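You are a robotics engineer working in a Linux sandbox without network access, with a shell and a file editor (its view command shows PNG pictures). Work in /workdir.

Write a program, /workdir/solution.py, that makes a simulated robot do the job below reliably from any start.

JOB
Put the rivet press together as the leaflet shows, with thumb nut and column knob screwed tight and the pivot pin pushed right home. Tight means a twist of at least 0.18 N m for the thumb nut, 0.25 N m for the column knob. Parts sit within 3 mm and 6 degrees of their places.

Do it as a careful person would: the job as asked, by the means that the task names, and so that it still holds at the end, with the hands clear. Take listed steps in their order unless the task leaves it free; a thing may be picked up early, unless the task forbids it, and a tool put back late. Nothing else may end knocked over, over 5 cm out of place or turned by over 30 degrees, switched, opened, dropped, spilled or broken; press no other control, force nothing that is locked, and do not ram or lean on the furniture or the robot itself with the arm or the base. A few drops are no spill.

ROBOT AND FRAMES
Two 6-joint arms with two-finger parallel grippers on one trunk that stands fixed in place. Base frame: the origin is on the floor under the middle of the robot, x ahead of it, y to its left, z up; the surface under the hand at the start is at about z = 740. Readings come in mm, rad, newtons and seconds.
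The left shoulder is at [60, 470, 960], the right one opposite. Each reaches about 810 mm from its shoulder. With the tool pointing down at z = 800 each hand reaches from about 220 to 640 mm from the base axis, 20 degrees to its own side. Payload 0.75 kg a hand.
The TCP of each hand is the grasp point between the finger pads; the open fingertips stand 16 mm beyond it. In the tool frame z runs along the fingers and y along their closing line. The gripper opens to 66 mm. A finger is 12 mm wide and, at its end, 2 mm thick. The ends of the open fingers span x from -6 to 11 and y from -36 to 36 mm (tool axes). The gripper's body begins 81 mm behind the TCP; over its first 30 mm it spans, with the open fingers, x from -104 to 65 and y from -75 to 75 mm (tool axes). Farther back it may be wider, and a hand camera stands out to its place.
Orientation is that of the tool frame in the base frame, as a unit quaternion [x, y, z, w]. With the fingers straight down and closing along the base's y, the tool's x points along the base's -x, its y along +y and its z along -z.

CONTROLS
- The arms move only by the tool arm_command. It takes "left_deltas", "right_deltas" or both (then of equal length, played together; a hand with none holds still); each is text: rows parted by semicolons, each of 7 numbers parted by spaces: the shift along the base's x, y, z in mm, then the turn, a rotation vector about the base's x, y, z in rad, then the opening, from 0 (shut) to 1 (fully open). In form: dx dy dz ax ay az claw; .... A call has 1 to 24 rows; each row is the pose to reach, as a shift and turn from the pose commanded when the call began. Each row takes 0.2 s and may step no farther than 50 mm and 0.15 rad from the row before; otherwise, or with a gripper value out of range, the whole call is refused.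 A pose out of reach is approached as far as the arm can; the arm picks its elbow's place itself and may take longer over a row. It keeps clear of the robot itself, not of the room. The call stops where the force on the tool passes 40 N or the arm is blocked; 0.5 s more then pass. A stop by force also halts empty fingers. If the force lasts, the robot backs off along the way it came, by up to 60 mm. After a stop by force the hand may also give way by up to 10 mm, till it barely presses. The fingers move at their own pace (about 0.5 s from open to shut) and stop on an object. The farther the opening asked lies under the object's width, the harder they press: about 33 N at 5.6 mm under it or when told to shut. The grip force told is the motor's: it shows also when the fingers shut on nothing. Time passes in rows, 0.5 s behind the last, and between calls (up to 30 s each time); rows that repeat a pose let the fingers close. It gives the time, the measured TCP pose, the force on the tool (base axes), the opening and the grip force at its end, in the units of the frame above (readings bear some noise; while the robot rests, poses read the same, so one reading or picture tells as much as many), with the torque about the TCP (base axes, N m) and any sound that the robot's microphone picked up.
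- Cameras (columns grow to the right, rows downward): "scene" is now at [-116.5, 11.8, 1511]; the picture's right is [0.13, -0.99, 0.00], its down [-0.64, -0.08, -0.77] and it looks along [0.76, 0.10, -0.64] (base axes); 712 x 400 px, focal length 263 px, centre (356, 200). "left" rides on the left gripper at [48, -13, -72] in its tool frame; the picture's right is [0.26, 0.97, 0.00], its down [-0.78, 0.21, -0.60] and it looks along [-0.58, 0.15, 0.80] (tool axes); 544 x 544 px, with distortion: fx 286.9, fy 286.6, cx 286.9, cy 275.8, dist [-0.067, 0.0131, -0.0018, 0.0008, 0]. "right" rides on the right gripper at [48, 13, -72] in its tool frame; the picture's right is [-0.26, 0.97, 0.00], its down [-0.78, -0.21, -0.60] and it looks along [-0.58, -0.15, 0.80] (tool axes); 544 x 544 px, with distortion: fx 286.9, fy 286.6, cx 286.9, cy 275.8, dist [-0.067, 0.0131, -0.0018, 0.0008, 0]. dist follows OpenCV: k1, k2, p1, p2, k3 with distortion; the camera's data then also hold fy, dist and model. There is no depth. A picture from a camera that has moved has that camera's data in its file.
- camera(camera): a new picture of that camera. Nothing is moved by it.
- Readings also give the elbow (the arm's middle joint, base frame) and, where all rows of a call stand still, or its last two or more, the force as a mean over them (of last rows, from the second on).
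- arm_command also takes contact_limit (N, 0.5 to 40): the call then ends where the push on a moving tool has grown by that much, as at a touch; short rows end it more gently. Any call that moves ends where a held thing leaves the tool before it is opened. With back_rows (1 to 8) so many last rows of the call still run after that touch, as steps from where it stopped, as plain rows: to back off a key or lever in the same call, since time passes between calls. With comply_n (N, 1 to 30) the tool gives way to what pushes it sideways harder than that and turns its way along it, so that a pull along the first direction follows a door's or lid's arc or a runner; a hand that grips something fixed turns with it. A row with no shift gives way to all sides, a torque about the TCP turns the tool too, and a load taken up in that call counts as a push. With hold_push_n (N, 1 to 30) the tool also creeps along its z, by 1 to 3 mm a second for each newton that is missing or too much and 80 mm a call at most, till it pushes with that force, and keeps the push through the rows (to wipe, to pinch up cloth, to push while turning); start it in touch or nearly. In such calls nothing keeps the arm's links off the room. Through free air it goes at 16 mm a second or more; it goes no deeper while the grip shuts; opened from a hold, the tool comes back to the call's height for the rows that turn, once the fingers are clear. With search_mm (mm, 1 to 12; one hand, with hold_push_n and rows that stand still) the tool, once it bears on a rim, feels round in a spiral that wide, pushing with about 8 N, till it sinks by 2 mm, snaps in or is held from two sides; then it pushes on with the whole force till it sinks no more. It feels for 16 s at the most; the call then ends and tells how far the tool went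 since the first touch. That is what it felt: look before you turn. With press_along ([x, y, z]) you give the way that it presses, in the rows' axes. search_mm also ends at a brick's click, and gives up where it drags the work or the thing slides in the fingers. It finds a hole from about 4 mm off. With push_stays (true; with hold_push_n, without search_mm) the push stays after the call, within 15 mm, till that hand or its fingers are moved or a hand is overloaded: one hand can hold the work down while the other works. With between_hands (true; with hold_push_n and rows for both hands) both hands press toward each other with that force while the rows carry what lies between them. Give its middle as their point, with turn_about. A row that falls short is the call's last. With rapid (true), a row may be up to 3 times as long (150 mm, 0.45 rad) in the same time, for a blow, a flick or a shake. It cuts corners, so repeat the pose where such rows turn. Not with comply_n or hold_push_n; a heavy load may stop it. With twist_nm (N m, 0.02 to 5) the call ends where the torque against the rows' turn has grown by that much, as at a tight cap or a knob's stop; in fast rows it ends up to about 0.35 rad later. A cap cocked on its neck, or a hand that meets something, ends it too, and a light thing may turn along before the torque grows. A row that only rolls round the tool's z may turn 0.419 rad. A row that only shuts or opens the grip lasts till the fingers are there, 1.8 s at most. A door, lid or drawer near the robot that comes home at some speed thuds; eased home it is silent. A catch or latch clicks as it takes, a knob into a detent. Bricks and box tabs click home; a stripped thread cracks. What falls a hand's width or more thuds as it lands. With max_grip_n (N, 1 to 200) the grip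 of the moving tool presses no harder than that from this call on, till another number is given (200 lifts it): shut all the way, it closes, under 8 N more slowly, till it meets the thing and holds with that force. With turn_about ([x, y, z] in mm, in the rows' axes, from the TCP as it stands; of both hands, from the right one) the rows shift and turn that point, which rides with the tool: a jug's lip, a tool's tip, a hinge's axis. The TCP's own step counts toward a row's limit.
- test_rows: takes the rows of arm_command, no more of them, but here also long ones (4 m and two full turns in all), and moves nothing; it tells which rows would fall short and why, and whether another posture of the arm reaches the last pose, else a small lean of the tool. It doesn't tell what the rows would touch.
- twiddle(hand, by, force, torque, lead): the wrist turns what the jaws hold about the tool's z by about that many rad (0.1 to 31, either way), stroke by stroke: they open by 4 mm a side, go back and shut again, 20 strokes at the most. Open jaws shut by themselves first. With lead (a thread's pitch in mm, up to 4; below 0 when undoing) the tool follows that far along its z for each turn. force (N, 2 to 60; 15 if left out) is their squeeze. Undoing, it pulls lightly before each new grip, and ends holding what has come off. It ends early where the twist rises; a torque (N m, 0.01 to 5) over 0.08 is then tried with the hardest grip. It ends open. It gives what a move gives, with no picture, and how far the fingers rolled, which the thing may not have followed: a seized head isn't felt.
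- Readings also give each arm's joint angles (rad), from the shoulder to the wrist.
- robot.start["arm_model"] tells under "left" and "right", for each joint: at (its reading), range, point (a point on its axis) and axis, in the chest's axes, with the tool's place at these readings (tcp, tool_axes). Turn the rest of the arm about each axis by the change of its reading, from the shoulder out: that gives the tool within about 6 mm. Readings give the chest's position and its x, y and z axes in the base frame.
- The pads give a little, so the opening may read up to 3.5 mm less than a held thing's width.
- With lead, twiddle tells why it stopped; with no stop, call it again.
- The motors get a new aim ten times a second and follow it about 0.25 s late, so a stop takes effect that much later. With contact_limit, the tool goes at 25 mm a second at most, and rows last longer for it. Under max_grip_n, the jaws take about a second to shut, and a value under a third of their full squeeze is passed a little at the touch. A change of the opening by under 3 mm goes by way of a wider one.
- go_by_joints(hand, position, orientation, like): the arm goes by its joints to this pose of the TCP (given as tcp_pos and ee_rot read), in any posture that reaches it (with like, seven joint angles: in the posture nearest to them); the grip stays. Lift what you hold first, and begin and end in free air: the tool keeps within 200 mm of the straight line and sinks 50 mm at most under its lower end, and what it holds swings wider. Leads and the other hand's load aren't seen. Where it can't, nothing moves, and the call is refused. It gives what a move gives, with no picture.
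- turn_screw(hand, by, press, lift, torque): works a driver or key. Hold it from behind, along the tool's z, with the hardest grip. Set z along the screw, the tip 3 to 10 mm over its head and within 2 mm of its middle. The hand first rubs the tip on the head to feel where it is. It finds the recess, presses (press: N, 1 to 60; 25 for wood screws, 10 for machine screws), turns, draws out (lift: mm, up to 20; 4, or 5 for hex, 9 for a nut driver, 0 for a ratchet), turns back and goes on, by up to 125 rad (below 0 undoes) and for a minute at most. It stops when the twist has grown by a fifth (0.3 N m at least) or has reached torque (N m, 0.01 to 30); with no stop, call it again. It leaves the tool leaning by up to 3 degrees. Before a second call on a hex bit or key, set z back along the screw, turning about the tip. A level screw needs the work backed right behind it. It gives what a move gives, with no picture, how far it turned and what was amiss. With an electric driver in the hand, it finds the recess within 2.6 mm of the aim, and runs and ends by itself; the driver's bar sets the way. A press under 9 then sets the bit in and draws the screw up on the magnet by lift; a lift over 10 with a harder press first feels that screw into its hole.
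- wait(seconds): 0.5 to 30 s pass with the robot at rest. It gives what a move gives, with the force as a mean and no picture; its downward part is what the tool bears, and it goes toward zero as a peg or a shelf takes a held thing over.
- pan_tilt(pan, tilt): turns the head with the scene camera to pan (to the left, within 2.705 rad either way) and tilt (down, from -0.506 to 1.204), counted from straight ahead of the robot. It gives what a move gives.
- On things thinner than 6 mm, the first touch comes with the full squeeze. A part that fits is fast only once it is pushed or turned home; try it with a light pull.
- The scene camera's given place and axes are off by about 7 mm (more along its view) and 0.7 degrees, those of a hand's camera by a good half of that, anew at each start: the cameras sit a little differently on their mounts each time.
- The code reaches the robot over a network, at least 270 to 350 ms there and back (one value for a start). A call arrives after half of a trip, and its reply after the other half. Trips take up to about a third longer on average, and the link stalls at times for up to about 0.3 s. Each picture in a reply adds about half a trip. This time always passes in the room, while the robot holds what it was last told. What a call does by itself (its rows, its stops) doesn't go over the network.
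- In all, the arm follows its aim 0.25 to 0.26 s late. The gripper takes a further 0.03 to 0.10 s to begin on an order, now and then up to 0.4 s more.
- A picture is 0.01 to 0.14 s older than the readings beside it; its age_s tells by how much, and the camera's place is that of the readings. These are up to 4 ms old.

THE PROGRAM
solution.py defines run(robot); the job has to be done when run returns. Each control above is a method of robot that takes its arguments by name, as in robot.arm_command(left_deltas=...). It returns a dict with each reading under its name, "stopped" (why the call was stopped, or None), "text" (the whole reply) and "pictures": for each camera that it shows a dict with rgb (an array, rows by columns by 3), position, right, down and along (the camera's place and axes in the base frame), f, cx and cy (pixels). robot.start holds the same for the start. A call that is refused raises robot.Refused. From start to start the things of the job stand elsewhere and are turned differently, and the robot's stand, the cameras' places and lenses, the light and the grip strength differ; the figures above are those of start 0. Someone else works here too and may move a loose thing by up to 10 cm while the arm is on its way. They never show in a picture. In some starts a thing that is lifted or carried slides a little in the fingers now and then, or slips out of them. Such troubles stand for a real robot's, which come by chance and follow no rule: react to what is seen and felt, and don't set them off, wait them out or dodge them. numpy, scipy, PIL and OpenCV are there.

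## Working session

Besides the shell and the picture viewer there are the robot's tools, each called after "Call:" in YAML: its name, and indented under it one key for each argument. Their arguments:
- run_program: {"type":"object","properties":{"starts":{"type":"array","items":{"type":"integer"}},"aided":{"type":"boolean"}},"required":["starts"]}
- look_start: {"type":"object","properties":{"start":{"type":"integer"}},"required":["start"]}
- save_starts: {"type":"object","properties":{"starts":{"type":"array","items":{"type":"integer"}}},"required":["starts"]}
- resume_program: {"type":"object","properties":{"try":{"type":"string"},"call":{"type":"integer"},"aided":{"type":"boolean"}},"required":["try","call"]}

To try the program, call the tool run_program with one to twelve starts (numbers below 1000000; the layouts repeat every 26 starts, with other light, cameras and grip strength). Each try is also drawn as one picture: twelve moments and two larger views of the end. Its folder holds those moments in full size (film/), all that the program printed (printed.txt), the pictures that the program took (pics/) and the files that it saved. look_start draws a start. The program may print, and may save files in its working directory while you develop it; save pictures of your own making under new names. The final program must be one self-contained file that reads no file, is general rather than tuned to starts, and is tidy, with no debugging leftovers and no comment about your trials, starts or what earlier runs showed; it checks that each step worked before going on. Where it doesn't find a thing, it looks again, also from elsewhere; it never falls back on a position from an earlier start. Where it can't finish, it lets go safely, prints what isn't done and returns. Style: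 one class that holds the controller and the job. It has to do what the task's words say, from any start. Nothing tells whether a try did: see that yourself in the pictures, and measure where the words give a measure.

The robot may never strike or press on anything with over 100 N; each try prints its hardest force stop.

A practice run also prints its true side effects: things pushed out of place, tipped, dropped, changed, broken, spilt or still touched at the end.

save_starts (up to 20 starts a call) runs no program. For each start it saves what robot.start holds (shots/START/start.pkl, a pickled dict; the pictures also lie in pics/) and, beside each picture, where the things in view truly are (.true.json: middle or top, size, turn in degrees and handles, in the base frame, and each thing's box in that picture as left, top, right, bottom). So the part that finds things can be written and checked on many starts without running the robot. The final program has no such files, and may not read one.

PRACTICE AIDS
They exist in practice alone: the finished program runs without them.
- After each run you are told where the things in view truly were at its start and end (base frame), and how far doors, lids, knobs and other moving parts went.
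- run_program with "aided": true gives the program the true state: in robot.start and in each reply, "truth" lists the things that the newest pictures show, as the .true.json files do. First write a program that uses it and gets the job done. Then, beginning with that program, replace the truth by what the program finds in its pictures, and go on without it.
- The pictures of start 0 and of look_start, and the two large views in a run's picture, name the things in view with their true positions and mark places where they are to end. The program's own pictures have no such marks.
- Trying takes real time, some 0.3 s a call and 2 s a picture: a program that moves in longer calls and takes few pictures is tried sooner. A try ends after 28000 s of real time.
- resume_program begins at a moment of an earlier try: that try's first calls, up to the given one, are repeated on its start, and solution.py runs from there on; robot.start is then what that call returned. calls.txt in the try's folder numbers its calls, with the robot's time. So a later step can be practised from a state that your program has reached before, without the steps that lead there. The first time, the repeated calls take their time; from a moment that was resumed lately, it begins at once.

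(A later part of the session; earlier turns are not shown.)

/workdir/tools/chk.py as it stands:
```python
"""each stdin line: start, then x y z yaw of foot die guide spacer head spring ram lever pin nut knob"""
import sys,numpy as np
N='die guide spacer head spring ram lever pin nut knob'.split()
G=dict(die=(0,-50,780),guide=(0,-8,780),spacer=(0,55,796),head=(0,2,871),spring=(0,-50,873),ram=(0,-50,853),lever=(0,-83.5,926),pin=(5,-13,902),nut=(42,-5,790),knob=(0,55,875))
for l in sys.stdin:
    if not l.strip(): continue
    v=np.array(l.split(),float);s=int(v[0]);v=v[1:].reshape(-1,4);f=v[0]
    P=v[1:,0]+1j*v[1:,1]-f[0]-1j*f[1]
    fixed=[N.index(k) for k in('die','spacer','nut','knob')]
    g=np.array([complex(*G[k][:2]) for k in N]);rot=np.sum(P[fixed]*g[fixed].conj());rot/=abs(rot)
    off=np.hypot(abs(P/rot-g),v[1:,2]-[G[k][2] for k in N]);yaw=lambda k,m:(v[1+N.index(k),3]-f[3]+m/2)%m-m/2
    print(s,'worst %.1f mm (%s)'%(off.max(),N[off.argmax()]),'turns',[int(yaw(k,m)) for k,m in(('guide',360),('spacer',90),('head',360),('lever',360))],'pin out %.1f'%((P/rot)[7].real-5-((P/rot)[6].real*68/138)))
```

Call:
run_program:
  starts: [147,149,150,152,154,155]

```text
start 147: the program ran to its end; ended at 2022 s after 977 calls; force stops 3, the hardest at 40 N; side effects: none; picture: runs/050_start147/film.png
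truly, at the start (base frame, mm): press foot middle [580.0, 40.0, 805.0], turned -91.0 degrees; brass die middle [427.0, 65.0, 754.0], turned -14.0 degrees; edge guide middle [534.0, 230.0, 769.0], turned 83.0 degrees; column spacer middle [700.0, 402.0, 758.0], turned 9.0 degrees; press head middle [609.0, -122.0, 793.0], turned -74.0 degrees; return spring middle [410.0, 0.0, 753.0], turned -63.0 degrees; press ram middle [336.0, -214.0, 785.0], turned -44.0 degrees; press lever middle [546.0, -299.0, 785.0], turned -88.0 degrees; pivot pin middle [477.0, -216.0, 765.0], turned 165.0 degrees; thumb nut middle [561.0, 137.0, 758.0], turned 107.0 degrees; column knob middle [624.0, 296.0, 764.0], turned 48.0 degrees; navy mesh sample middle [259.0, 755.0, 757.0]; beige mesh sample middle [538.0, 759.0, 756.0]; ram board middle [542.0, -224.0, 759.0], turned -88.0 degrees
truly, at the end (base frame, mm): press foot middle [332.0, 105.0, 805.0], turned -103.0 degrees; brass die middle [283.0, 117.0, 780.0], turned -12.0 degrees; edge guide middle [324.0, 107.0, 780.0], turned -103.0 degrees; column spacer middle [386.0, 92.0, 796.0], turned 77.0 degrees; press head middle [334.0, 105.0, 871.0], turned -104.0 degrees; return spring middle [283.0, 118.0, 873.0], turned -45.0 degrees; press ram middle [284.0, 117.0, 853.0], turned 64.0 degrees; press lever middle [251.0, 125.0, 926.0], turned -103.0 degrees; pivot pin middle [317.0, 103.0, 902.0], turned -14.0 degrees; thumb nut middle [317.0, 65.0, 790.0], turned 147.0 degrees; column knob middle [385.0, 92.0, 875.0], turned 156.0 degrees; die board middle [543.0, 280.0, 750.0], turned -90.0 degrees; ram board middle [540.0, -224.0, 759.0], turned -87.0 degrees
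Setback: the knob is not where it should be
Setback: it does not go in
Setback: the pin is not where it should be
The press is assembled.

start 149: the program ran to its end; ended at 1495 s after 698 calls; force stops 0; side effects: none; picture: runs/050_start149/film.png
truly, at the start (base frame, mm): press foot middle [540.0, -10.0, 805.0], turned -74.0 degrees; brass die middle [547.0, 144.0, 763.0], turned 1.0 degrees; edge guide middle [394.0, 347.0, 756.0], turned -141.0 degrees; column spacer middle [627.0, 296.0, 781.0], turned -59.0 degrees; press head middle [506.0, -165.0, 793.0], turned 71.0 degrees; return spring middle [513.0, -290.0, 762.0], turned 175.0 degrees; press ram middle [381.0, -247.0, 785.0], turned 46.0 degrees; press lever middle [543.0, -345.0, 785.0], turned -90.0 degrees; pivot pin middle [478.0, -259.0, 765.0], turned 160.0 degrees; thumb nut middle [553.0, 283.0, 767.0], turned 18.0 degrees; column knob middle [663.0, 177.0, 759.0], turned -98.0 degrees; die board middle [532.0, 230.0, 750.0], turned -87.0 degrees; ram board middle [543.0, -270.0, 759.0], turned -90.0 degrees
truly, at the end (base frame, mm): press foot middle [315.0, -101.0, 805.0], turned -64.0 degrees; brass die middle [270.0, -123.0, 780.0], turned -66.0 degrees; edge guide middle [307.0, -105.0, 780.0], turned -65.0 degrees; column spacer middle [365.0, -78.0, 796.0], turned -64.0 degrees; press head middle [317.0, -101.0, 871.0], turned -64.0 degrees; return spring middle [270.0, -124.0, 873.0], turned -4.0 degrees; press ram middle [270.0, -124.0, 853.0], turned 45.0 degrees; press lever middle [240.0, -138.0, 926.0], turned -64.0 degrees; pivot pin middle [305.0, -112.0, 902.0], turned -154.0 degrees; thumb nut middle [328.0, -141.0, 790.0], turned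 58.0 degrees; column knob middle [364.0, -78.0, 875.0], turned -111.0 degrees; ram board middle [543.0, -270.0, 759.0], turned -90.0 degrees; die board middle [532.0, 230.0, 750.0], turned -87.0 degrees; navy mesh sample middle [259.0, 705.0, 757.0]
The press is assembled.

start 150: the program ran to its end; ended at 1624 s after 787 calls; force stops 3, the hardest at 40 N; side effects: none; picture: runs/050_start150/film.png
truly, at the start (base frame, mm): press foot middle [403.0, 186.0, 805.0], turned -7.0 degrees; brass die middle [636.0, 492.0, 763.0], turned -97.0 degrees; edge guide middle [548.0, 239.0, 756.0], turned -80.0 degrees; column spacer middle [385.0, 537.0, 758.0], turned -144.0 degrees; press head middle [324.0, -19.0, 784.0], turned -19.0 degrees; return spring middle [579.0, 142.0, 753.0], turned -9.0 degrees; press ram middle [650.0, 143.0, 785.0], turned 76.0 degrees; press lever middle [543.0, -145.0, 785.0], turned -90.0 degrees; pivot pin middle [478.0, -59.0, 765.0], turned 156.0 degrees; thumb nut middle [561.0, 359.0, 767.0], turned 45.0 degrees; column knob middle [663.0, 222.0, 755.0], turned 82.0 degrees; die board middle [548.0, 453.0, 750.0], turned -85.0 degrees; ram board middle [543.0, -70.0, 759.0], turned -90.0 degrees
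truly, at the end (base frame, mm): press foot middle [309.0, -97.0, 805.0], turned -69.0 degrees; brass die middle [263.0, -115.0, 780.0], turned -136.0 degrees; edge guide middle [303.0, -100.0, 780.0], turned -69.0 degrees; column spacer middle [361.0, -78.0, 796.0], turned 21.0 degrees; press head middle [311.0, -97.0, 871.0], turned -69.0 degrees; return spring middle [263.0, -115.0, 873.0], turned 21.0 degrees; press ram middle [263.0, -116.0, 853.0], turned 54.0 degrees; press lever middle [231.0, -128.0, 926.0], turned -69.0 degrees; pivot pin middle [298.0, -107.0, 902.0], turned -159.0 degrees; thumb nut middle [320.0, -138.0, 790.0], turned 132.0 degrees; column knob middle [361.0, -78.0, 875.0], turned -177.0 degrees; die board middle [548.0, 453.0, 750.0], turned -85.0 degrees
The press is assembled.

start 152: the program ran to its end; ended at 2213 s after 1010 calls; force stops 3, the hardest at 40 N; side effects: none; picture: runs/050_start152/film.png
truly, at the start (base frame, mm): press foot middle [542.0, 86.0, 805.0], turned -83.0 degrees; brass die middle [377.0, 12.0, 754.0], turned 179.0 degrees; edge guide middle [447.0, 363.0, 765.0], turned -87.0 degrees; column spacer middle [326.0, 252.0, 772.0], turned 104.0 degrees; press head middle [521.0, 8.0, 777.0], turned 81.0 degrees; return spring middle [538.0, -289.0, 762.0], turned -157.0 degrees; press ram middle [555.0, -165.0, 794.0], turned 45.0 degrees; press lever middle [524.0, -245.0, 785.0], turned -99.0 degrees; pivot pin middle [474.0, -149.0, 765.0], turned 148.0 degrees; thumb nut middle [565.0, 344.0, 767.0], turned 25.0 degrees; column knob middle [660.0, 252.0, 755.0], turned 7.0 degrees; die board middle [543.0, 330.0, 750.0], turned -90.0 degrees; ram board middle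 [536.0, -171.0, 759.0], turned -99.0 degrees
truly, at the end (base frame, mm): press foot middle [320.0, 126.0, 805.0], turned -94.0 degrees; brass die middle [270.0, 130.0, 780.0], turned 176.0 degrees; edge guide middle [312.0, 126.0, 780.0], turned -94.0 degrees; column spacer middle [374.0, 122.0, 796.0], turned 176.0 degrees; press head middle [321.0, 126.0, 871.0], turned -94.0 degrees; return spring middle [269.0, 129.0, 873.0], turned 147.0 degrees; press ram middle [269.0, 129.0, 853.0], turned 116.0 degrees; press lever middle [236.0, 133.0, 926.0], turned -94.0 degrees; pivot pin middle [306.0, 122.0, 902.0], turned -3.0 degrees; thumb nut middle [312.0, 85.0, 790.0], turned 123.0 degrees; column knob middle [374.0, 122.0, 875.0], turned -94.0 degrees; die board middle [543.0, 330.0, 750.0], turned -90.0 degrees; ram board middle [536.0, -171.0, 759.0], turned -99.0 degrees
Setback: stopped in row 20 (left hand): the held thing left the tool; the commanded pose is now the measured one
Setback: stopped in row 9 (left hand): the held thing left the tool; the commanded pose is now the measured one
The press is assembled.

start 154: the program ran to its end; ended at 1937 s after 899 calls; force stops 0; side effects: none; picture: runs/050_start154/film.png
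truly, at the start (base frame, mm): press foot middle [467.0, 185.0, 805.0], turned 74.0 degrees; brass die middle [433.0, 545.0, 754.0], turned 137.0 degrees; edge guide middle [394.0, 346.0, 756.0], turned 40.0 degrees; column spacer middle [639.0, 442.0, 781.0], turned 176.0 degrees; press head middle [545.0, 15.0, 793.0], turned -90.0 degrees; return spring middle [395.0, -96.0, 753.0], turned -144.0 degrees; press ram middle [612.0, 108.0, 785.0], turned -109.0 degrees; press lever middle [543.0, -145.0, 785.0], turned -90.0 degrees; pivot pin middle [478.0, -59.0, 765.0], turned 160.0 degrees; thumb nut middle [524.0, 248.0, 758.0], turned -91.0 degrees; column knob middle [615.0, 348.0, 764.0], turned -127.0 degrees; ram board middle [543.0, -70.0, 759.0], turned -90.0 degrees; die board middle [543.0, 430.0, 750.0], turned -90.0 degrees
truly, at the end (base frame, mm): press foot middle [309.0, -106.0, 805.0], turned -74.0 degrees; brass die middle [261.0, -120.0, 780.0], turned -132.0 degrees; edge guide middle [301.0, -109.0, 780.0], turned -74.0 degrees; column spacer middle [362.0, -91.0, 796.0], turned 105.0 degrees; press head middle [310.0, -105.0, 871.0], turned -74.0 degrees; return spring middle [259.0, -119.0, 873.0], turned 175.0 degrees; press ram middle [260.0, -119.0, 853.0], turned -131.0 degrees; press lever middle [228.0, -130.0, 926.0], turned -73.0 degrees; pivot pin middle [297.0, -114.0, 902.0], turned -164.0 degrees; thumb nut middle [316.0, -148.0, 790.0], turned 121.0 degrees; column knob middle [362.0, -91.0, 875.0], turned -44.0 degrees; die board middle [543.0, 430.0, 750.0], turned -90.0 degrees
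Setback: the spring has moved
Setback: stopped in row 9 (left hand): the held thing left the tool; the commanded pose is now the measured one
The press is assembled.

start 155: the program ran to its end; ended at 1642 s after 807 calls; force stops 0; side effects: none; picture: runs/050_start155/film.png
truly, at the start (base frame, mm): press foot middle [579.0, -31.0, 805.0], turned -166.0 degrees; brass die middle [401.0, -115.0, 754.0], turned -146.0 degrees; edge guide middle [452.0, 266.0, 767.0], turned -151.0 degrees; column spacer middle [348.0, 19.0, 772.0], turned -116.0 degrees; press head middle [545.0, -185.0, 793.0], turned -90.0 degrees; return spring middle [438.0, 60.0, 753.0], turned 13.0 degrees; press ram middle [634.0, -294.0, 794.0], turned -1.0 degrees; press lever middle [543.0, -345.0, 785.0], turned -90.0 degrees; pivot pin middle [478.0, -259.0, 765.0], turned 160.0 degrees; thumb nut middle [546.0, 183.0, 767.0], turned -91.0 degrees; column knob middle [581.0, 111.0, 764.0], turned -71.0 degrees; ram board middle [543.0, -270.0, 759.0], turned -90.0 degrees; die board middle [547.0, 233.0, 750.0], turned -91.0 degrees
truly, at the end (base frame, mm): press foot middle [322.0, -108.0, 805.0], turned -67.0 degrees; brass die middle [276.0, -127.0, 780.0], turned -146.0 degrees; edge guide middle [315.0, -111.0, 780.0], turned -68.0 degrees; column spacer middle [373.0, -87.0, 796.0], turned 113.0 degrees; press head middle [324.0, -108.0, 871.0], turned -67.0 degrees; return spring middle [277.0, -128.0, 873.0], turned -31.0 degrees; press ram middle [276.0, -128.0, 853.0], turned 25.0 degrees; press lever middle [246.0, -141.0, 926.0], turned -67.0 degrees; pivot pin middle [312.0, -119.0, 902.0], turned -157.0 degrees; thumb nut middle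 [334.0, -149.0, 790.0], turned -25.0 degrees; column knob middle [373.0, -87.0, 875.0], turned -127.0 degrees; ram board middle [543.0, -270.0, 759.0], turned -90.0 degrees; die board middle [547.0, 234.0, 750.0], turned -91.0 degrees; navy mesh sample middle [259.0, 705.0, 757.0]
Setback: stopped in row 9 (right hand): the held thing left the tool; the commanded pose is now the measured one
The press is assembled.
```

```bash
cd /workdir
python3 tools/chk.py <<E
147 332 105 805 -103 283 117 780 -12 324 107 780 -103 386 92 796 77 334 105 871 -104 283 118 873 -45 284 117 853 64 251 125 926 -103 317 103 902 -14 317 65 790 147 385 92 875 156
149 315 -101 805 -64 270 -123 780 -66 307 -105 780 -65 365 -78 796 -64 317 -101 871 -64 270 -124 873 -4 270 -124 853 45 240 -138 926 -64 305 -112 902 -154 328 -141 790 58 364 -78 875 -111
150 309 -97 805 -69 263 -115 780 -136 303 -100 780 -69 361 -78 796 21 311 -97 871 -69 263 -115 873 21 263 -116 853 54 231 -128 926 -69 298 -107 902 -159 320 -138 790 132 361 -78 875 -177
152 320 126 805 -94 270 130 780 176 312 126 780 -94 374 122 796 176 321 126 871 -94 269 129 873 147 269 129 853 116 236 133 926 -94 306 122 902 -3 312 85 790 123 374 122 875 -94
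154 309 -106 805 -74 261 -120 780 -132 301 -109 780 -74 362 -91 796 105 310 -105 871 -74 259 -119 873 175 260 -119 853 -131 228 -130 926 -73 297 -114 902 -164 316 -148 790 121 362 -91 875 -44
155 322 -108 805 -67 276 -127 780 -146 315 -111 780 -68 373 -87 796 113 324 -108 871 -67 277 -128 873 -31 276 -128 853 25 246 -141 926 -67 312 -119 902 -157 334 -149 790 -25 373 -87 875 -127
E
for s in 147 149 150 152 154 155; do echo == $s; cat runs/050_start$s/printed.txt; grep -n -i "stop\|thud\|crack" runs/050_start$s/calls.txt | cut -c1-220 | head -30; done; head -5 runs/050_start147/calls.txt
```

```text
147 worst 1.2 mm (spring) turns [0, 0, -1, 0] pin out 0.6
149 worst 1.7 mm (spring) turns [-1, 0, 0, 0] pin out -0.1
150 worst 1.5 mm (ram) turns [0, 0, 0, 0] pin out -0.2
152 worst 1.4 mm (spring) turns [0, 0, 0, 0] pin out 0.4
154 worst 2.1 mm (spring) turns [0, -1, 0, 1] pin out -1.0
155 worst 1.5 mm (lever) turns [-1, 0, 0, 0] pin out 0.7
== 147
Setback: the knob is not where it should be
Setback: it does not go in
Setback: the pin is not where it should be
The press is assembled.
== 149
The press is assembled.
== 150
The press is assembled.
== 152
Setback: stopped in row 20 (left hand): the held thing left the tool; the commanded pose is now the measured one
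Setback: stopped in row 9 (left hand): the held thing left the tool; the commanded pose is now the measured one
The press is assembled.
== 154
Setback: the spring has moved
Setback: stopped in row 9 (left hand): the held thing left the tool; the commanded pose is now the measured one
The press is assembled.
== 155
Setback: stopped in row 9 (right hand): the held thing left the tool; the commanded pose is now the measured one
The press is assembled.
1 3.9 s go_by_joints
2 5.0 s go_by_joints
3 8.3 s arm_command
4 12.4 s arm_command
5 12.7 s camera
```

View /workdir/runs/050_start152/film.png

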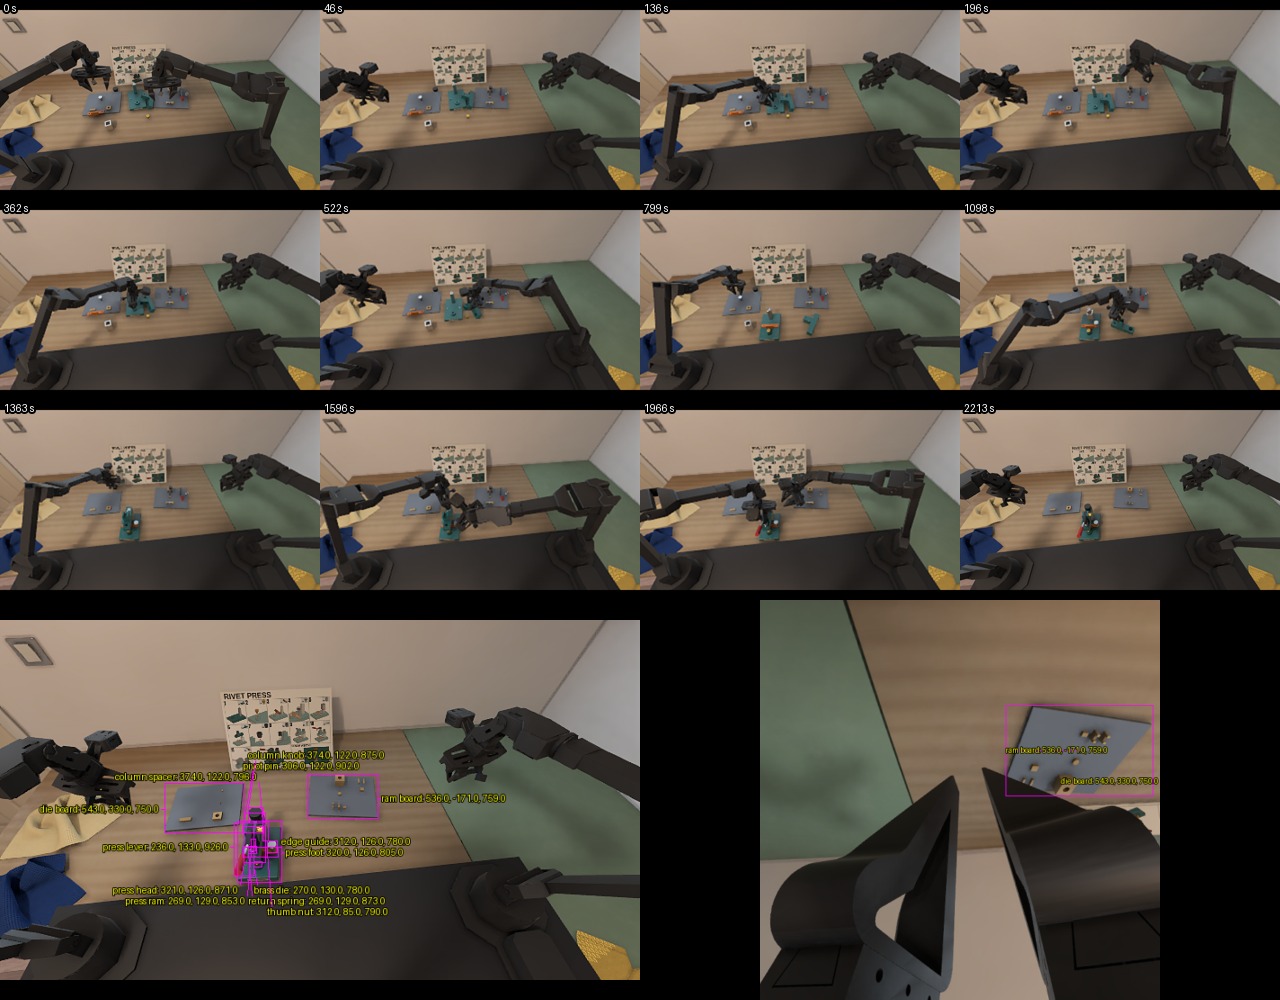

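```bash
cd /workdir; wc -l src/*; grep -n "def \|^class " solution.py | awk -F: '{printf "%s:%s  ", $1, $2}' | sed 's/(self[^)]*)//g; s/    def //g' | cut -c1-7000
```

```text
   284 src/a_geom.py
   201 src/b_see.py
   157 src/c_arm.py
   175 src/d_parts.py
   169 src/e_find.py
   209 src/f_state.py
   240 src/g_move.py
   151 src/h_view.py
   158 src/i_plan.py
   128 src/j_handle.py
   305 src/k_mount.py
   109 src/l_drag.py
   131 src/m_job.py
  2417 total
22:def turn(vector)  29:def turn_vector(matrix)  33:def pose(position=(0, 0, 0), axes=np.eye(3))  41:def spun(axis, angles)  46:def inverse(T)  51:def apply(T, points)  57:def shifted(T, shift)  61:def nudged(T, step)  66:def difference(A, B)  71:def between(A, B, count)  76:def lever_arm(offset)  83:def unit(v)  88:def norm(v)  92:def cross(a, b)  96:def angle_between(a, b)  100:def aligning(a, b)  110:def box(xs, ys, zs, paint=None, bevel=0.0)  116:def rod(start, end, diameter, paint=None, bevel=0.0)  124:def post(x, y, zs, diameter, paint=None, bevel=0.0)  128:def moved(piece, T)  133:def piece_distance(piece, points)  143:def filled(pieces, points)  151:def piece_edges(piece, step)  172:def piece_skin(piece, step=8.0)  184:def shape(step, *pieces)  199:def body_distance(body, T, points, within)  209:def solid(corners)  216:def solid_distance(body, points)  220:def behind_solid(body, eye, points, margin)  229:def ray_span(piece, eye, rays)  245:def first_hit(body, eye, rays)  259:def outline(body, eye)  289:def develop(picture)  305:def project(view, points)  310:def rays_of(view, pixels)  315:def in_sight(view, pixels, depth)  322:def sample(image, pixels)  326:def crosswise(tensor, nx, ny)  333:def trace(view, points, tangents)  343:def edge_offsets(view, pixels, normal, spread)  359:def edge_maps(view, blur)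  374:def direction_bins(normal)  378:def hidden_by(body, T, eye, points, slack=1.5)  392:def in_the_open(eye, points, others, screens)  405:def visible_edges(view, body, T, others=())  416:def edge_scores(view, edges, poses, blur)  427:def pixel_doubt(view, edges, T, cov)  435:def hunt(sights, T, cov, doubt)  451:def fit_pose(views, body, start, cov, others=())  453:sights_at(T)  504:def links(shoulder, q)  516:def joint_angles(shoulder, T)  528:def strain(q, leeway=0.0)  536:def shoulder_reserve(q, mass)  546:def leverage(arm, point)  574:def skin_of(solids)  586:def finger_frames(gap)  590:def hand_skin(gap)  596:def hand_solids(tool, gap)  600:def mask_fingers(view, tool, gap)  608:def camera_mount(view, nominal, gap)  620:nearness(T, blur)  627:refined(T)  691:def reversible(turns, height)  695:def leaning(*degrees)  700:def part(on, seat, rims, home, pinches, twins, rests, lead=(0, 0, 0), way=EZ, pitch=None, twist=None, mass=0.08,  741:def resting(body, up, yaws=0.0)  747:def grips_of(body, pinches, threaded=False)  779:def on_plan(T)  784:def off_plan(boss, ahead)  789:def misplacement(boss, ahead)  797:def trailing(boss, ahead, stops)  809:def floor_plan(body, T)  844:def paint_numbers(body)  848:def tints(view)  855:def backdrop(view, standing)  868:def table_tint(views)  878:def paint_volume(views, standing)  899:def probes(body)  910:def paint_scores(volume, probe, T, lifts)  921:def paint_score(volume, probe, T)  927:def likely_poses(volume, body, probe, rests, lifts, places, count)  951:def air_under(body, T, others)  957:def rests_of(name, tipped)  968:def overlap(body, T, other, place)  973:def telling_views(views, body, T, others, count)  975:worth(view)  1008:class Setback(Exception)  1012:class RivetPressJob  1015:__init__  1034:other  1037:note  1056:tool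  1061:camera  1065:posture  1071:place  1075:believe  1083:forget  1089:unsettle  1107:standing  1112:sensitivity  1119:correct  1126:snap  1133:measure  1156:look  1159:sighted  1177:study  1195:mass(hand)  1198:give  1204:take_over  1212:command  1224:send  1237:paced  1243:follow, free=True, **options)  1271:relax  1274:inching  1288:roll  1294:set_gap  1299:straight  1310:slide  1314:bear, step=2.5)  1319:expect_free(stopped)  1325:obstacles  1332:arm_shape  1338:room  1359:cargo  1362:passable  1377:lifted  1384:home_pose  1387:route  1411:travel  1425:go_home  1434:sighting  1441:viewpoints)  1458:go_to_first  1465:nearer_hand  1468:seek_at_seat  1487:offers  1501:identify  1516:calibrate  1546:sweep  1560:survey  1580:missing  1585:seat  1589:way_out  1594:standoff  1602:engaged  1607:spots  1618:stages, count=30)  1629:awkwardness  1651:crowding  1670:cheapest_legs  1709:plan  1726:distrust  1731:plan_aside  1743:hoist  1749:    weak(there)  1778:backed  1784:take_hold  1805:pick  1826:check_load  1833:carrying  1837:let_go  1844:draw_back  1847:put_down  1861:set_aside  1871:station  1876:misfit  1883:watch  1887:    cost(heading, dip, distance)  1896:hover  1909:unsettle_press  1913:check_press  1926:refit  1937:review  1945:centred  1952:line_up  1962:push  1965:rub  1974:swing  1982:enter  1998:feed  2015:back_out  2021:insert  2033:mount  2046:centre_on  2065:catch_thread  2074:stroke  2089:screw_down  2101:screw_on  2113:poking  2126:inspect  2130:poke  2152:push_pin_home  2162:swivel  2167:straighten  2176:drag_forces  2181:drag_toil  2194:drag_way  2230:next_pull  2253:drag  2269:bring_foot  2285:seated  2295:install  2320:unload  2338:clear_hand  2351:clear_hands  2359:undone  2362:wanting  2370:advance  2387:report  2390:assemble  2411:def run(robot)  
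```

```bash
cd /workdir; grep -n "twist_nm\|TIGHT\|tight" solution.py
```

```text
2080:        stopped = self.roll(hand, end, step, twist_nm=twist) if abs(hand.gap - width) < 3.5 else None
2090:        """Runs a part down its thread, stroke by stroke, and then tightens it slowly, well over what is asked.
2099:        raise Setback("the " + thing.name + " does not come tight")
```

```bash
cd /workdir; sed -n 1,21p solution.py; sed -n 655,835p solution.py
```

```text
"""Assembles the rivet press with two soft arms, guided by the hand cameras.

Lengths are in mm and angles in rad. A pose is a 4 x 4 matrix in the base frame.
"""
import heapq
from contextlib import suppress
from itertools import cycle, islice, takewhile
from types import SimpleNamespace as Record

import cv2
import numpy as np
from scipy.spatial import ConvexHull
from scipy.spatial.distance import cdist
from scipy.spatial.transform import Rotation

EX, EY, EZ = np.eye(3)
DEG = np.pi / 180


# ---------------------------------------------------------------- poses

                       box((35, 65), (-80, -50), (BOARD, 20), "wood"),
                       box((-80, -40), (-69, -56), (BOARD, 17), "wood"),
                       post(50, 0, (BOARD, 17), 5, "wood"), post(50, 60, (BOARD, 17), 7, "wood")),
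    "ram board": shape(8, box((-125, 125), (-100, 100), (0, BOARD), "board", 0.5),
                       box((-28, 8), (42, 78), (BOARD, 39), "wood"), post(-10, 0, (BOARD, 17), 14, "wood", 1),
                       box((62.5, 67.5), (59, 82.5), (BOARD, 16.5), "wood"),
                       box((82.5, 87.5), (59, 82.5), (BOARD, 16.5), "wood"),
                       box((68, 82), (18, 32), (BOARD, 17), "wood"), box((2, 14), (-69, -61), (BOARD, 16.5), "wood"),
                       box((-37, -31), (-74, -56), (BOARD, 26), "wood"),
                       box((-15, -9), (-74, -56), (BOARD, 26), "wood")),
    "leaflet": shape(12, moved(box((0, 3), (-210, 210), (0, 303), "paper"), spun(EY, 30 * DEG))),
    "die": shape(2, post(0, 0, (0, 14), 11.6, "brass", 0.5), post(0, 0, (14, 28), 22, "brass", 0.7)),
    "guide": shape(3, box((-53, 53), (-8, 14), (0, 8), "orange"), box((-22, 22), (-14, -8), (0, 32), "orange", 0.5),
                   post(-42, 3, (0, 8), 7), post(42, 3, (0, 8), 7)),
    "thumb nut": shape(2, post(0, 0, (0, 24), 14, "steel"), post(0, 0, (24, 36), 26.5, "steel")),
    "spacer": shape(3, box((-18, 18), (-18, 18), (0, 64), "steel"), box((-11.4, 11.4), (-11.4, 11.4), (0, 64))),
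    "head": shape(4, box((-18, 18), (-73, 73), (0, 32), "teal"), box((-11.4, 11.4), (41.1, 63.9), (0, 32)),
                  box((-16, -7.8), (-31.7, 1.1), (32, 87.3), "teal"), box((7.8, 16), (-31.7, 1.1), (32, 87.3), "teal"),
                  box((-7.8, 7.8), (-31.7, 1.1), (32, 68.3), "teal"), box((-7.8, 7.8), (-28.2, -2.4), (63, 68.3)),
                  post(0, -52.5, (32, 35), 30.7, "teal"), post(0, -52.5, (32, 35), 24.7),
                  post(0, -52.5, (0, 32), 14.6), rod((-16, -15.3, 75.3), (16, -15.3, 75.3), 9)),
    "knob": shape(2.5, post(0, 0, (0, 14), 29.6, "black"), post(0, 0, (14, 30), 37.3, "black")),
    "spring": shape(2, post(0, 0, (0.5, 26), 21, "steel", 1), post(0, 0, (0.5, 26), 17)),
    "ram": shape(2.5, post(0, 0, (0, 9), 10.5, "brass"), post(0, 0, (9, 78), 13.8, "steel", 0.5),
                 post(0, 0, (78, 90), 24.5, "black", 1)),
    "lever": shape(3, box((-6.9, 6.9), (59, 83), (0, 24), "black"), box((-6.8, 6.8), (14.4, 59), (8.2, 24), "black"),
                   rod((0, 15.4, 20), (0, -25.5, 40), 9.4, "steel"), rod((0, -25, 40), (0, -77.5, 67), 17.8, "red"),
                   rod((-6.9, 71, 12), (6.9, 71, 12), 9)),
    "pin": shape(2, post(0, 0, (0, 38), 7.8, "steel", 1), post(0, 0, (38, 54), 17.4, "brass")),
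}

# Turns that leave a part as it is.
UNIQUE = pose()[None]
ROUND = spun(EZ, np.arange(24) * np.pi / 12)


def reversible(turns, height):
    return np.vstack([turns, turns @ pose(height * EZ, turn(EX * np.pi))])


def leaning(*degrees):
    """The upward direction, in its own frame, of a round part whose axis leans that much."""
    return [turn(EY * angle * DEG) @ EZ for angle in degrees]


def part(on, seat, rims, home, pinches, twins, rests, lead=(0, 0, 0), way=EZ, pitch=None, twist=None, mass=0.08,
         push=3.0, slack=0.0, drop=0.0):
    """A part's seat on another, how far out along `way` its point `lead` meets rims, its pinches and its rests.

    Within `home` of its seat it may be let go, and a grip may be planned that lets it go `drop` over it. A pinch is
    (point, closing axis, width, cost); a rest is the part's own direction that points up. `slack` is how far the
    pictures may mistake its height.
    """
    return Record(on=on, seat=seat, rims=rims, depth=rims[0], home=home, pinches=pinches, twins=twins, rests=rests,
                  lead=lead, way=way, pitch=pitch, twist=twist, mass=mass, push=push, slack=slack, drop=drop)


# The parts in the order of the leaflet.
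PARTS = {
    "die": part("foot", pose((0, -50, 26)), [14], 8, [((0, 0, 22.5), EX, 22, 0), ((0, 0, 5), EX, 11.6, 1)], ROUND,
                leaning(0, 90, 180)),
    "guide": part("foot", pose((0, -8, 24)), [16], 3,
                  [((0, -11, 22), EY, 6, 0.8), ((0, -11, 22), EX, 44, 0), ((0, -11, 7), EX, 44, 1.5),
                   ((0, -6, 24), EX, 44, 3), ((0, 6, 4), EZ, 8, 1)],
                  UNIQUE, [EZ, EY, -EY], lead=(42, 3, 0)),
    "thumb nut": part("foot", pose((42, -5, 32)), [8], 3.5, [((0, 0, 30), EX, 26.5, 0), ((0, 0, 12), EX, 14, 1)],
                      ROUND, leaning(0, 75, 90, 180), pitch=1.0, twist=0.18),
    "spacer": part("foot", pose((0, 55, 24)), [92], 10, [((0, 0, 48), EX, 36, 0), ((0, 0, 34), EX, 36, 0.2)],
                   reversible(ROUND[::6], 64), [EZ, EX], mass=0.15),
    "head": part("foot", pose((0, 2.5, 88)), [28], 6, [((0, -7, 52), EX, 32, 0), ((0, -15.3, 48), EY, 32.8, 1)],
                 UNIQUE, [EZ, EX, -EX], lead=(0, 52.5, 0), mass=0.46),
    "knob": part("foot", pose((0, 55, 121)), [10], 3.5, [((0, 0, 22), EX, 37.3, 0)], ROUND, leaning(0, 75, 90, 180),
                 pitch=1.25, twist=0.25),
    "spring": part("head", pose((0, -52.5, 32)), [3], 4.1, [((0, 0, 17), EX, 21, 0)], reversible(ROUND, 26.5),
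                   leaning(0, 90), slack=2.5),
    "ram": part("head", pose((0, -52.5, -19)), [77, 51], 33, [((0, 0, 85), EX, 24.5, 0), ((0, 0, 62), EX, 13.8, 0.5)],
                ROUND, leaning(0, 86, 180), mass=0.13, drop=26.0),
    "lever": part("head", pose((0, -86.3, 63.3)), [24], 3, [((0, 30, 18), EX, 13.6, 0)], UNIQUE, [EZ, EX, -EX],
                  lead=(0, 71, 0)),
    "pin": part("head", pose((-22, -15.3, 75.3), turn(EY * np.pi / 2)), [38], 3.2,
                [((0, 0, 47), EX, 17.4, 0), ((0, 0, 28), EX, 7.8, 2)], ROUND, leaning(90, 83, 180), way=EX, push=7.0),
}
SPARE = 14.0  # how much wider than a part the fingers are opened around it
RUN_UP = 40.0  # how far the hand stands back before it takes a part


def resting(body, up, yaws=0.0):
    """Poses of a body that rests on z = 0 with its middle over the origin and `up` pointing up."""
    T = pose(axes=aligning(up, EZ))
    return spun(EZ, yaws) @ shifted(T, -np.r_[apply(T, body.middle)[:2], apply(T, body.point)[:, 2].min()])


def grips_of(body, pinches, threaded=False):
    """The tool poses, in a body's frame, in which the hand can come, pinch it and touch it nowhere else.

    A threaded part that is taken from above is held on the wrist's axis.
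    """
    rows = []
    for point, axis, width, cost in pinches:
        shut, wide = hand_skin(width)[0], hand_skin(width + SPARE)[0]
        swept = np.vstack([wide - back * EZ for back in np.linspace(0, RUN_UP, 6)])
        ahead = -EY if axis[2] else -EZ
        for side in (1, -1):
            first = np.array([cross(side * axis, ahead), side * axis, ahead]).T
            for pitch in np.arange(-18, 18) * 10 * DEG:
                T = pose(point, first @ turn(EY * pitch)) @ pose(-PAD * (EZ if threaded and not pitch else 1))
                if (body_distance(body, pose(), apply(T, shut), 3).min() > -0.6
                        and body_distance(body, pose(), apply(T, swept), 5).min() > 3):
                    rows.append((T, width, float(cost), not pitch))
    return Record(**dict(zip(("T", "width", "cost", "axial"), map(np.array, zip(*rows)))))


# ---------------------------------------------------------------- dragging the foot

# Here, and at its mirror image, the whole press is well within one arm's reach and the pin's side faces the right.
WORKPLACE = pose((320, 110, TABLE), turn(EZ * -110 * DEG))
LEFT_TOLL = 2.0  # the workplace on the right is the handier one
BOSS = np.array([0.0, -50.0, 33.5])  # where the foot is gripped
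BOSS_PINCHES = [(BOSS, turn(EZ * angle * DEG) @ EY, 32, 0) for angle in range(0, 180, 15)]
TRAIL = 160.0  # how far behind its boss the dragged foot pivots
FOOT_DRAG = 37.0  # N, with all its weight on the table
LONGEST_PULL = 110.0  # the boss creeps out of the fingers, so they take a new grip after that


def on_plan(T):
    """Where a foot has its boss and which way that points, as complex numbers."""
    return complex(*apply(T, BOSS)[:2]), -complex(*unit(T[:2, 1]))


def off_plan(boss, ahead):
    flat = pose(np.stack([boss.real, boss.imag, np.full(np.shape(boss), TABLE)], -1))
    return flat @ spun(EZ, np.angle(1j * ahead)) @ pose(-BOSS * (1, 1, 0))


def misplacement(boss, ahead):
    """How far the foot is from the nearer workplace; under 1 is near enough."""
    goal, facing = on_plan(WORKPLACE)
    boss, ahead = np.where(np.imag(boss) < 0, np.conj([boss, ahead]), [boss, ahead])
    off = boss - goal - 50 * (ahead - facing)
    return (off.real / 30) ** 2 + (off.imag / 40) ** 2 + (np.angle(ahead / facing) / (30 * DEG)) ** 2


def trailing(boss, ahead, stops):
    """The foot on plan (by leg, step and way) as its boss is led through the stops (by leg and way)."""
    share, bosses, aheads = np.linspace(0, 1, 11)[:, None], [], []
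    for stop in stops:
        way = stop - boss + 1e-6
        askew = 2 * np.arctan(np.tan(np.angle(ahead / way) / 2) * np.exp(-share * np.abs(way) / TRAIL))
        bosses.append(boss + share * way)
        aheads.append(np.exp(1j * (np.angle(way) + askew)))
        boss, ahead = stop, aheads[-1][-1]
    return np.array(bosses), np.array(aheads)


def floor_plan(body, T):
    """A function that tells how far points on plan are outside a body."""
    free = np.ones((400, 600), np.uint8)
    cv2.fillConvexPoly(free, cv2.convexHull(np.int32(apply(T, body.skin)[:, 1::-1] / 2 + (300, 0))), 0)
    distance = 2 * (cv2.distanceTransform(free, cv2.DIST_L2, 5) - cv2.distanceTransform(1 - free, cv2.DIST_L2, 5))
    return lambda points: distance[np.int16(points.real / 2).clip(0, 399), np.int16(points.imag / 2 + 300).clip(0, 599)]


# ---------------------------------------------------------------- finding things

# Each paint's lightness, redness, blueness and amount of detail, set against the table's: means and spreads.
PAINTS = {
    "table": [(0, 0, 0, 0), (0.14, 0.03, 0.04, 0.4)],
    "board": [(-0.06, -0.2, 0.28, 0.1), (0.14, 0.03, 0.03, 0.5)],
    "wood": [(-0.15, 0, -0.04, 1.6), (0.37, 0.07, 0.1, 0.6)],
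    "paper": [(0.1, -0.08, 0.12, 1.2), (0.45, 0.12, 0.05, 0.9)],
    "teal": [(-0.45, -0.6, 0.23, 0.8), (0.35, 0.16, 0.05, 0.7)],
    "red": [(-0.4, 0.7, 0.21, 1.2), (0.25, 0.2, 0.06, 0.6)],
    "orange": [(-0.2, 0.32, -0.33, 1.4), (0.3, 0.08, 0.18, 0.7)],
    "brass": [(-0.1, 0, -0.35, 1.9), (0.38, 0.09, 0.17, 0.4)],
    "black": [(-0.65, -0.18, 0.26, 1.3), (0.4, 0.06, 0.06, 0.8)],
    "steel": [(0, -0.12, 0.17, 1.5), (0.4, 0.08, 0.1, 0.8)],
}
# The space over the table in which things are sought, as a grid of cells.
CELL, CORNER, CELLS = 4.0, np.array([190.0, -580.0, TABLE + 2]), (170, 310, 34)
PROBES = 70
# From where each hand surveys its half of the table: x, outward y, z, and yaw and pitch in degrees.
```

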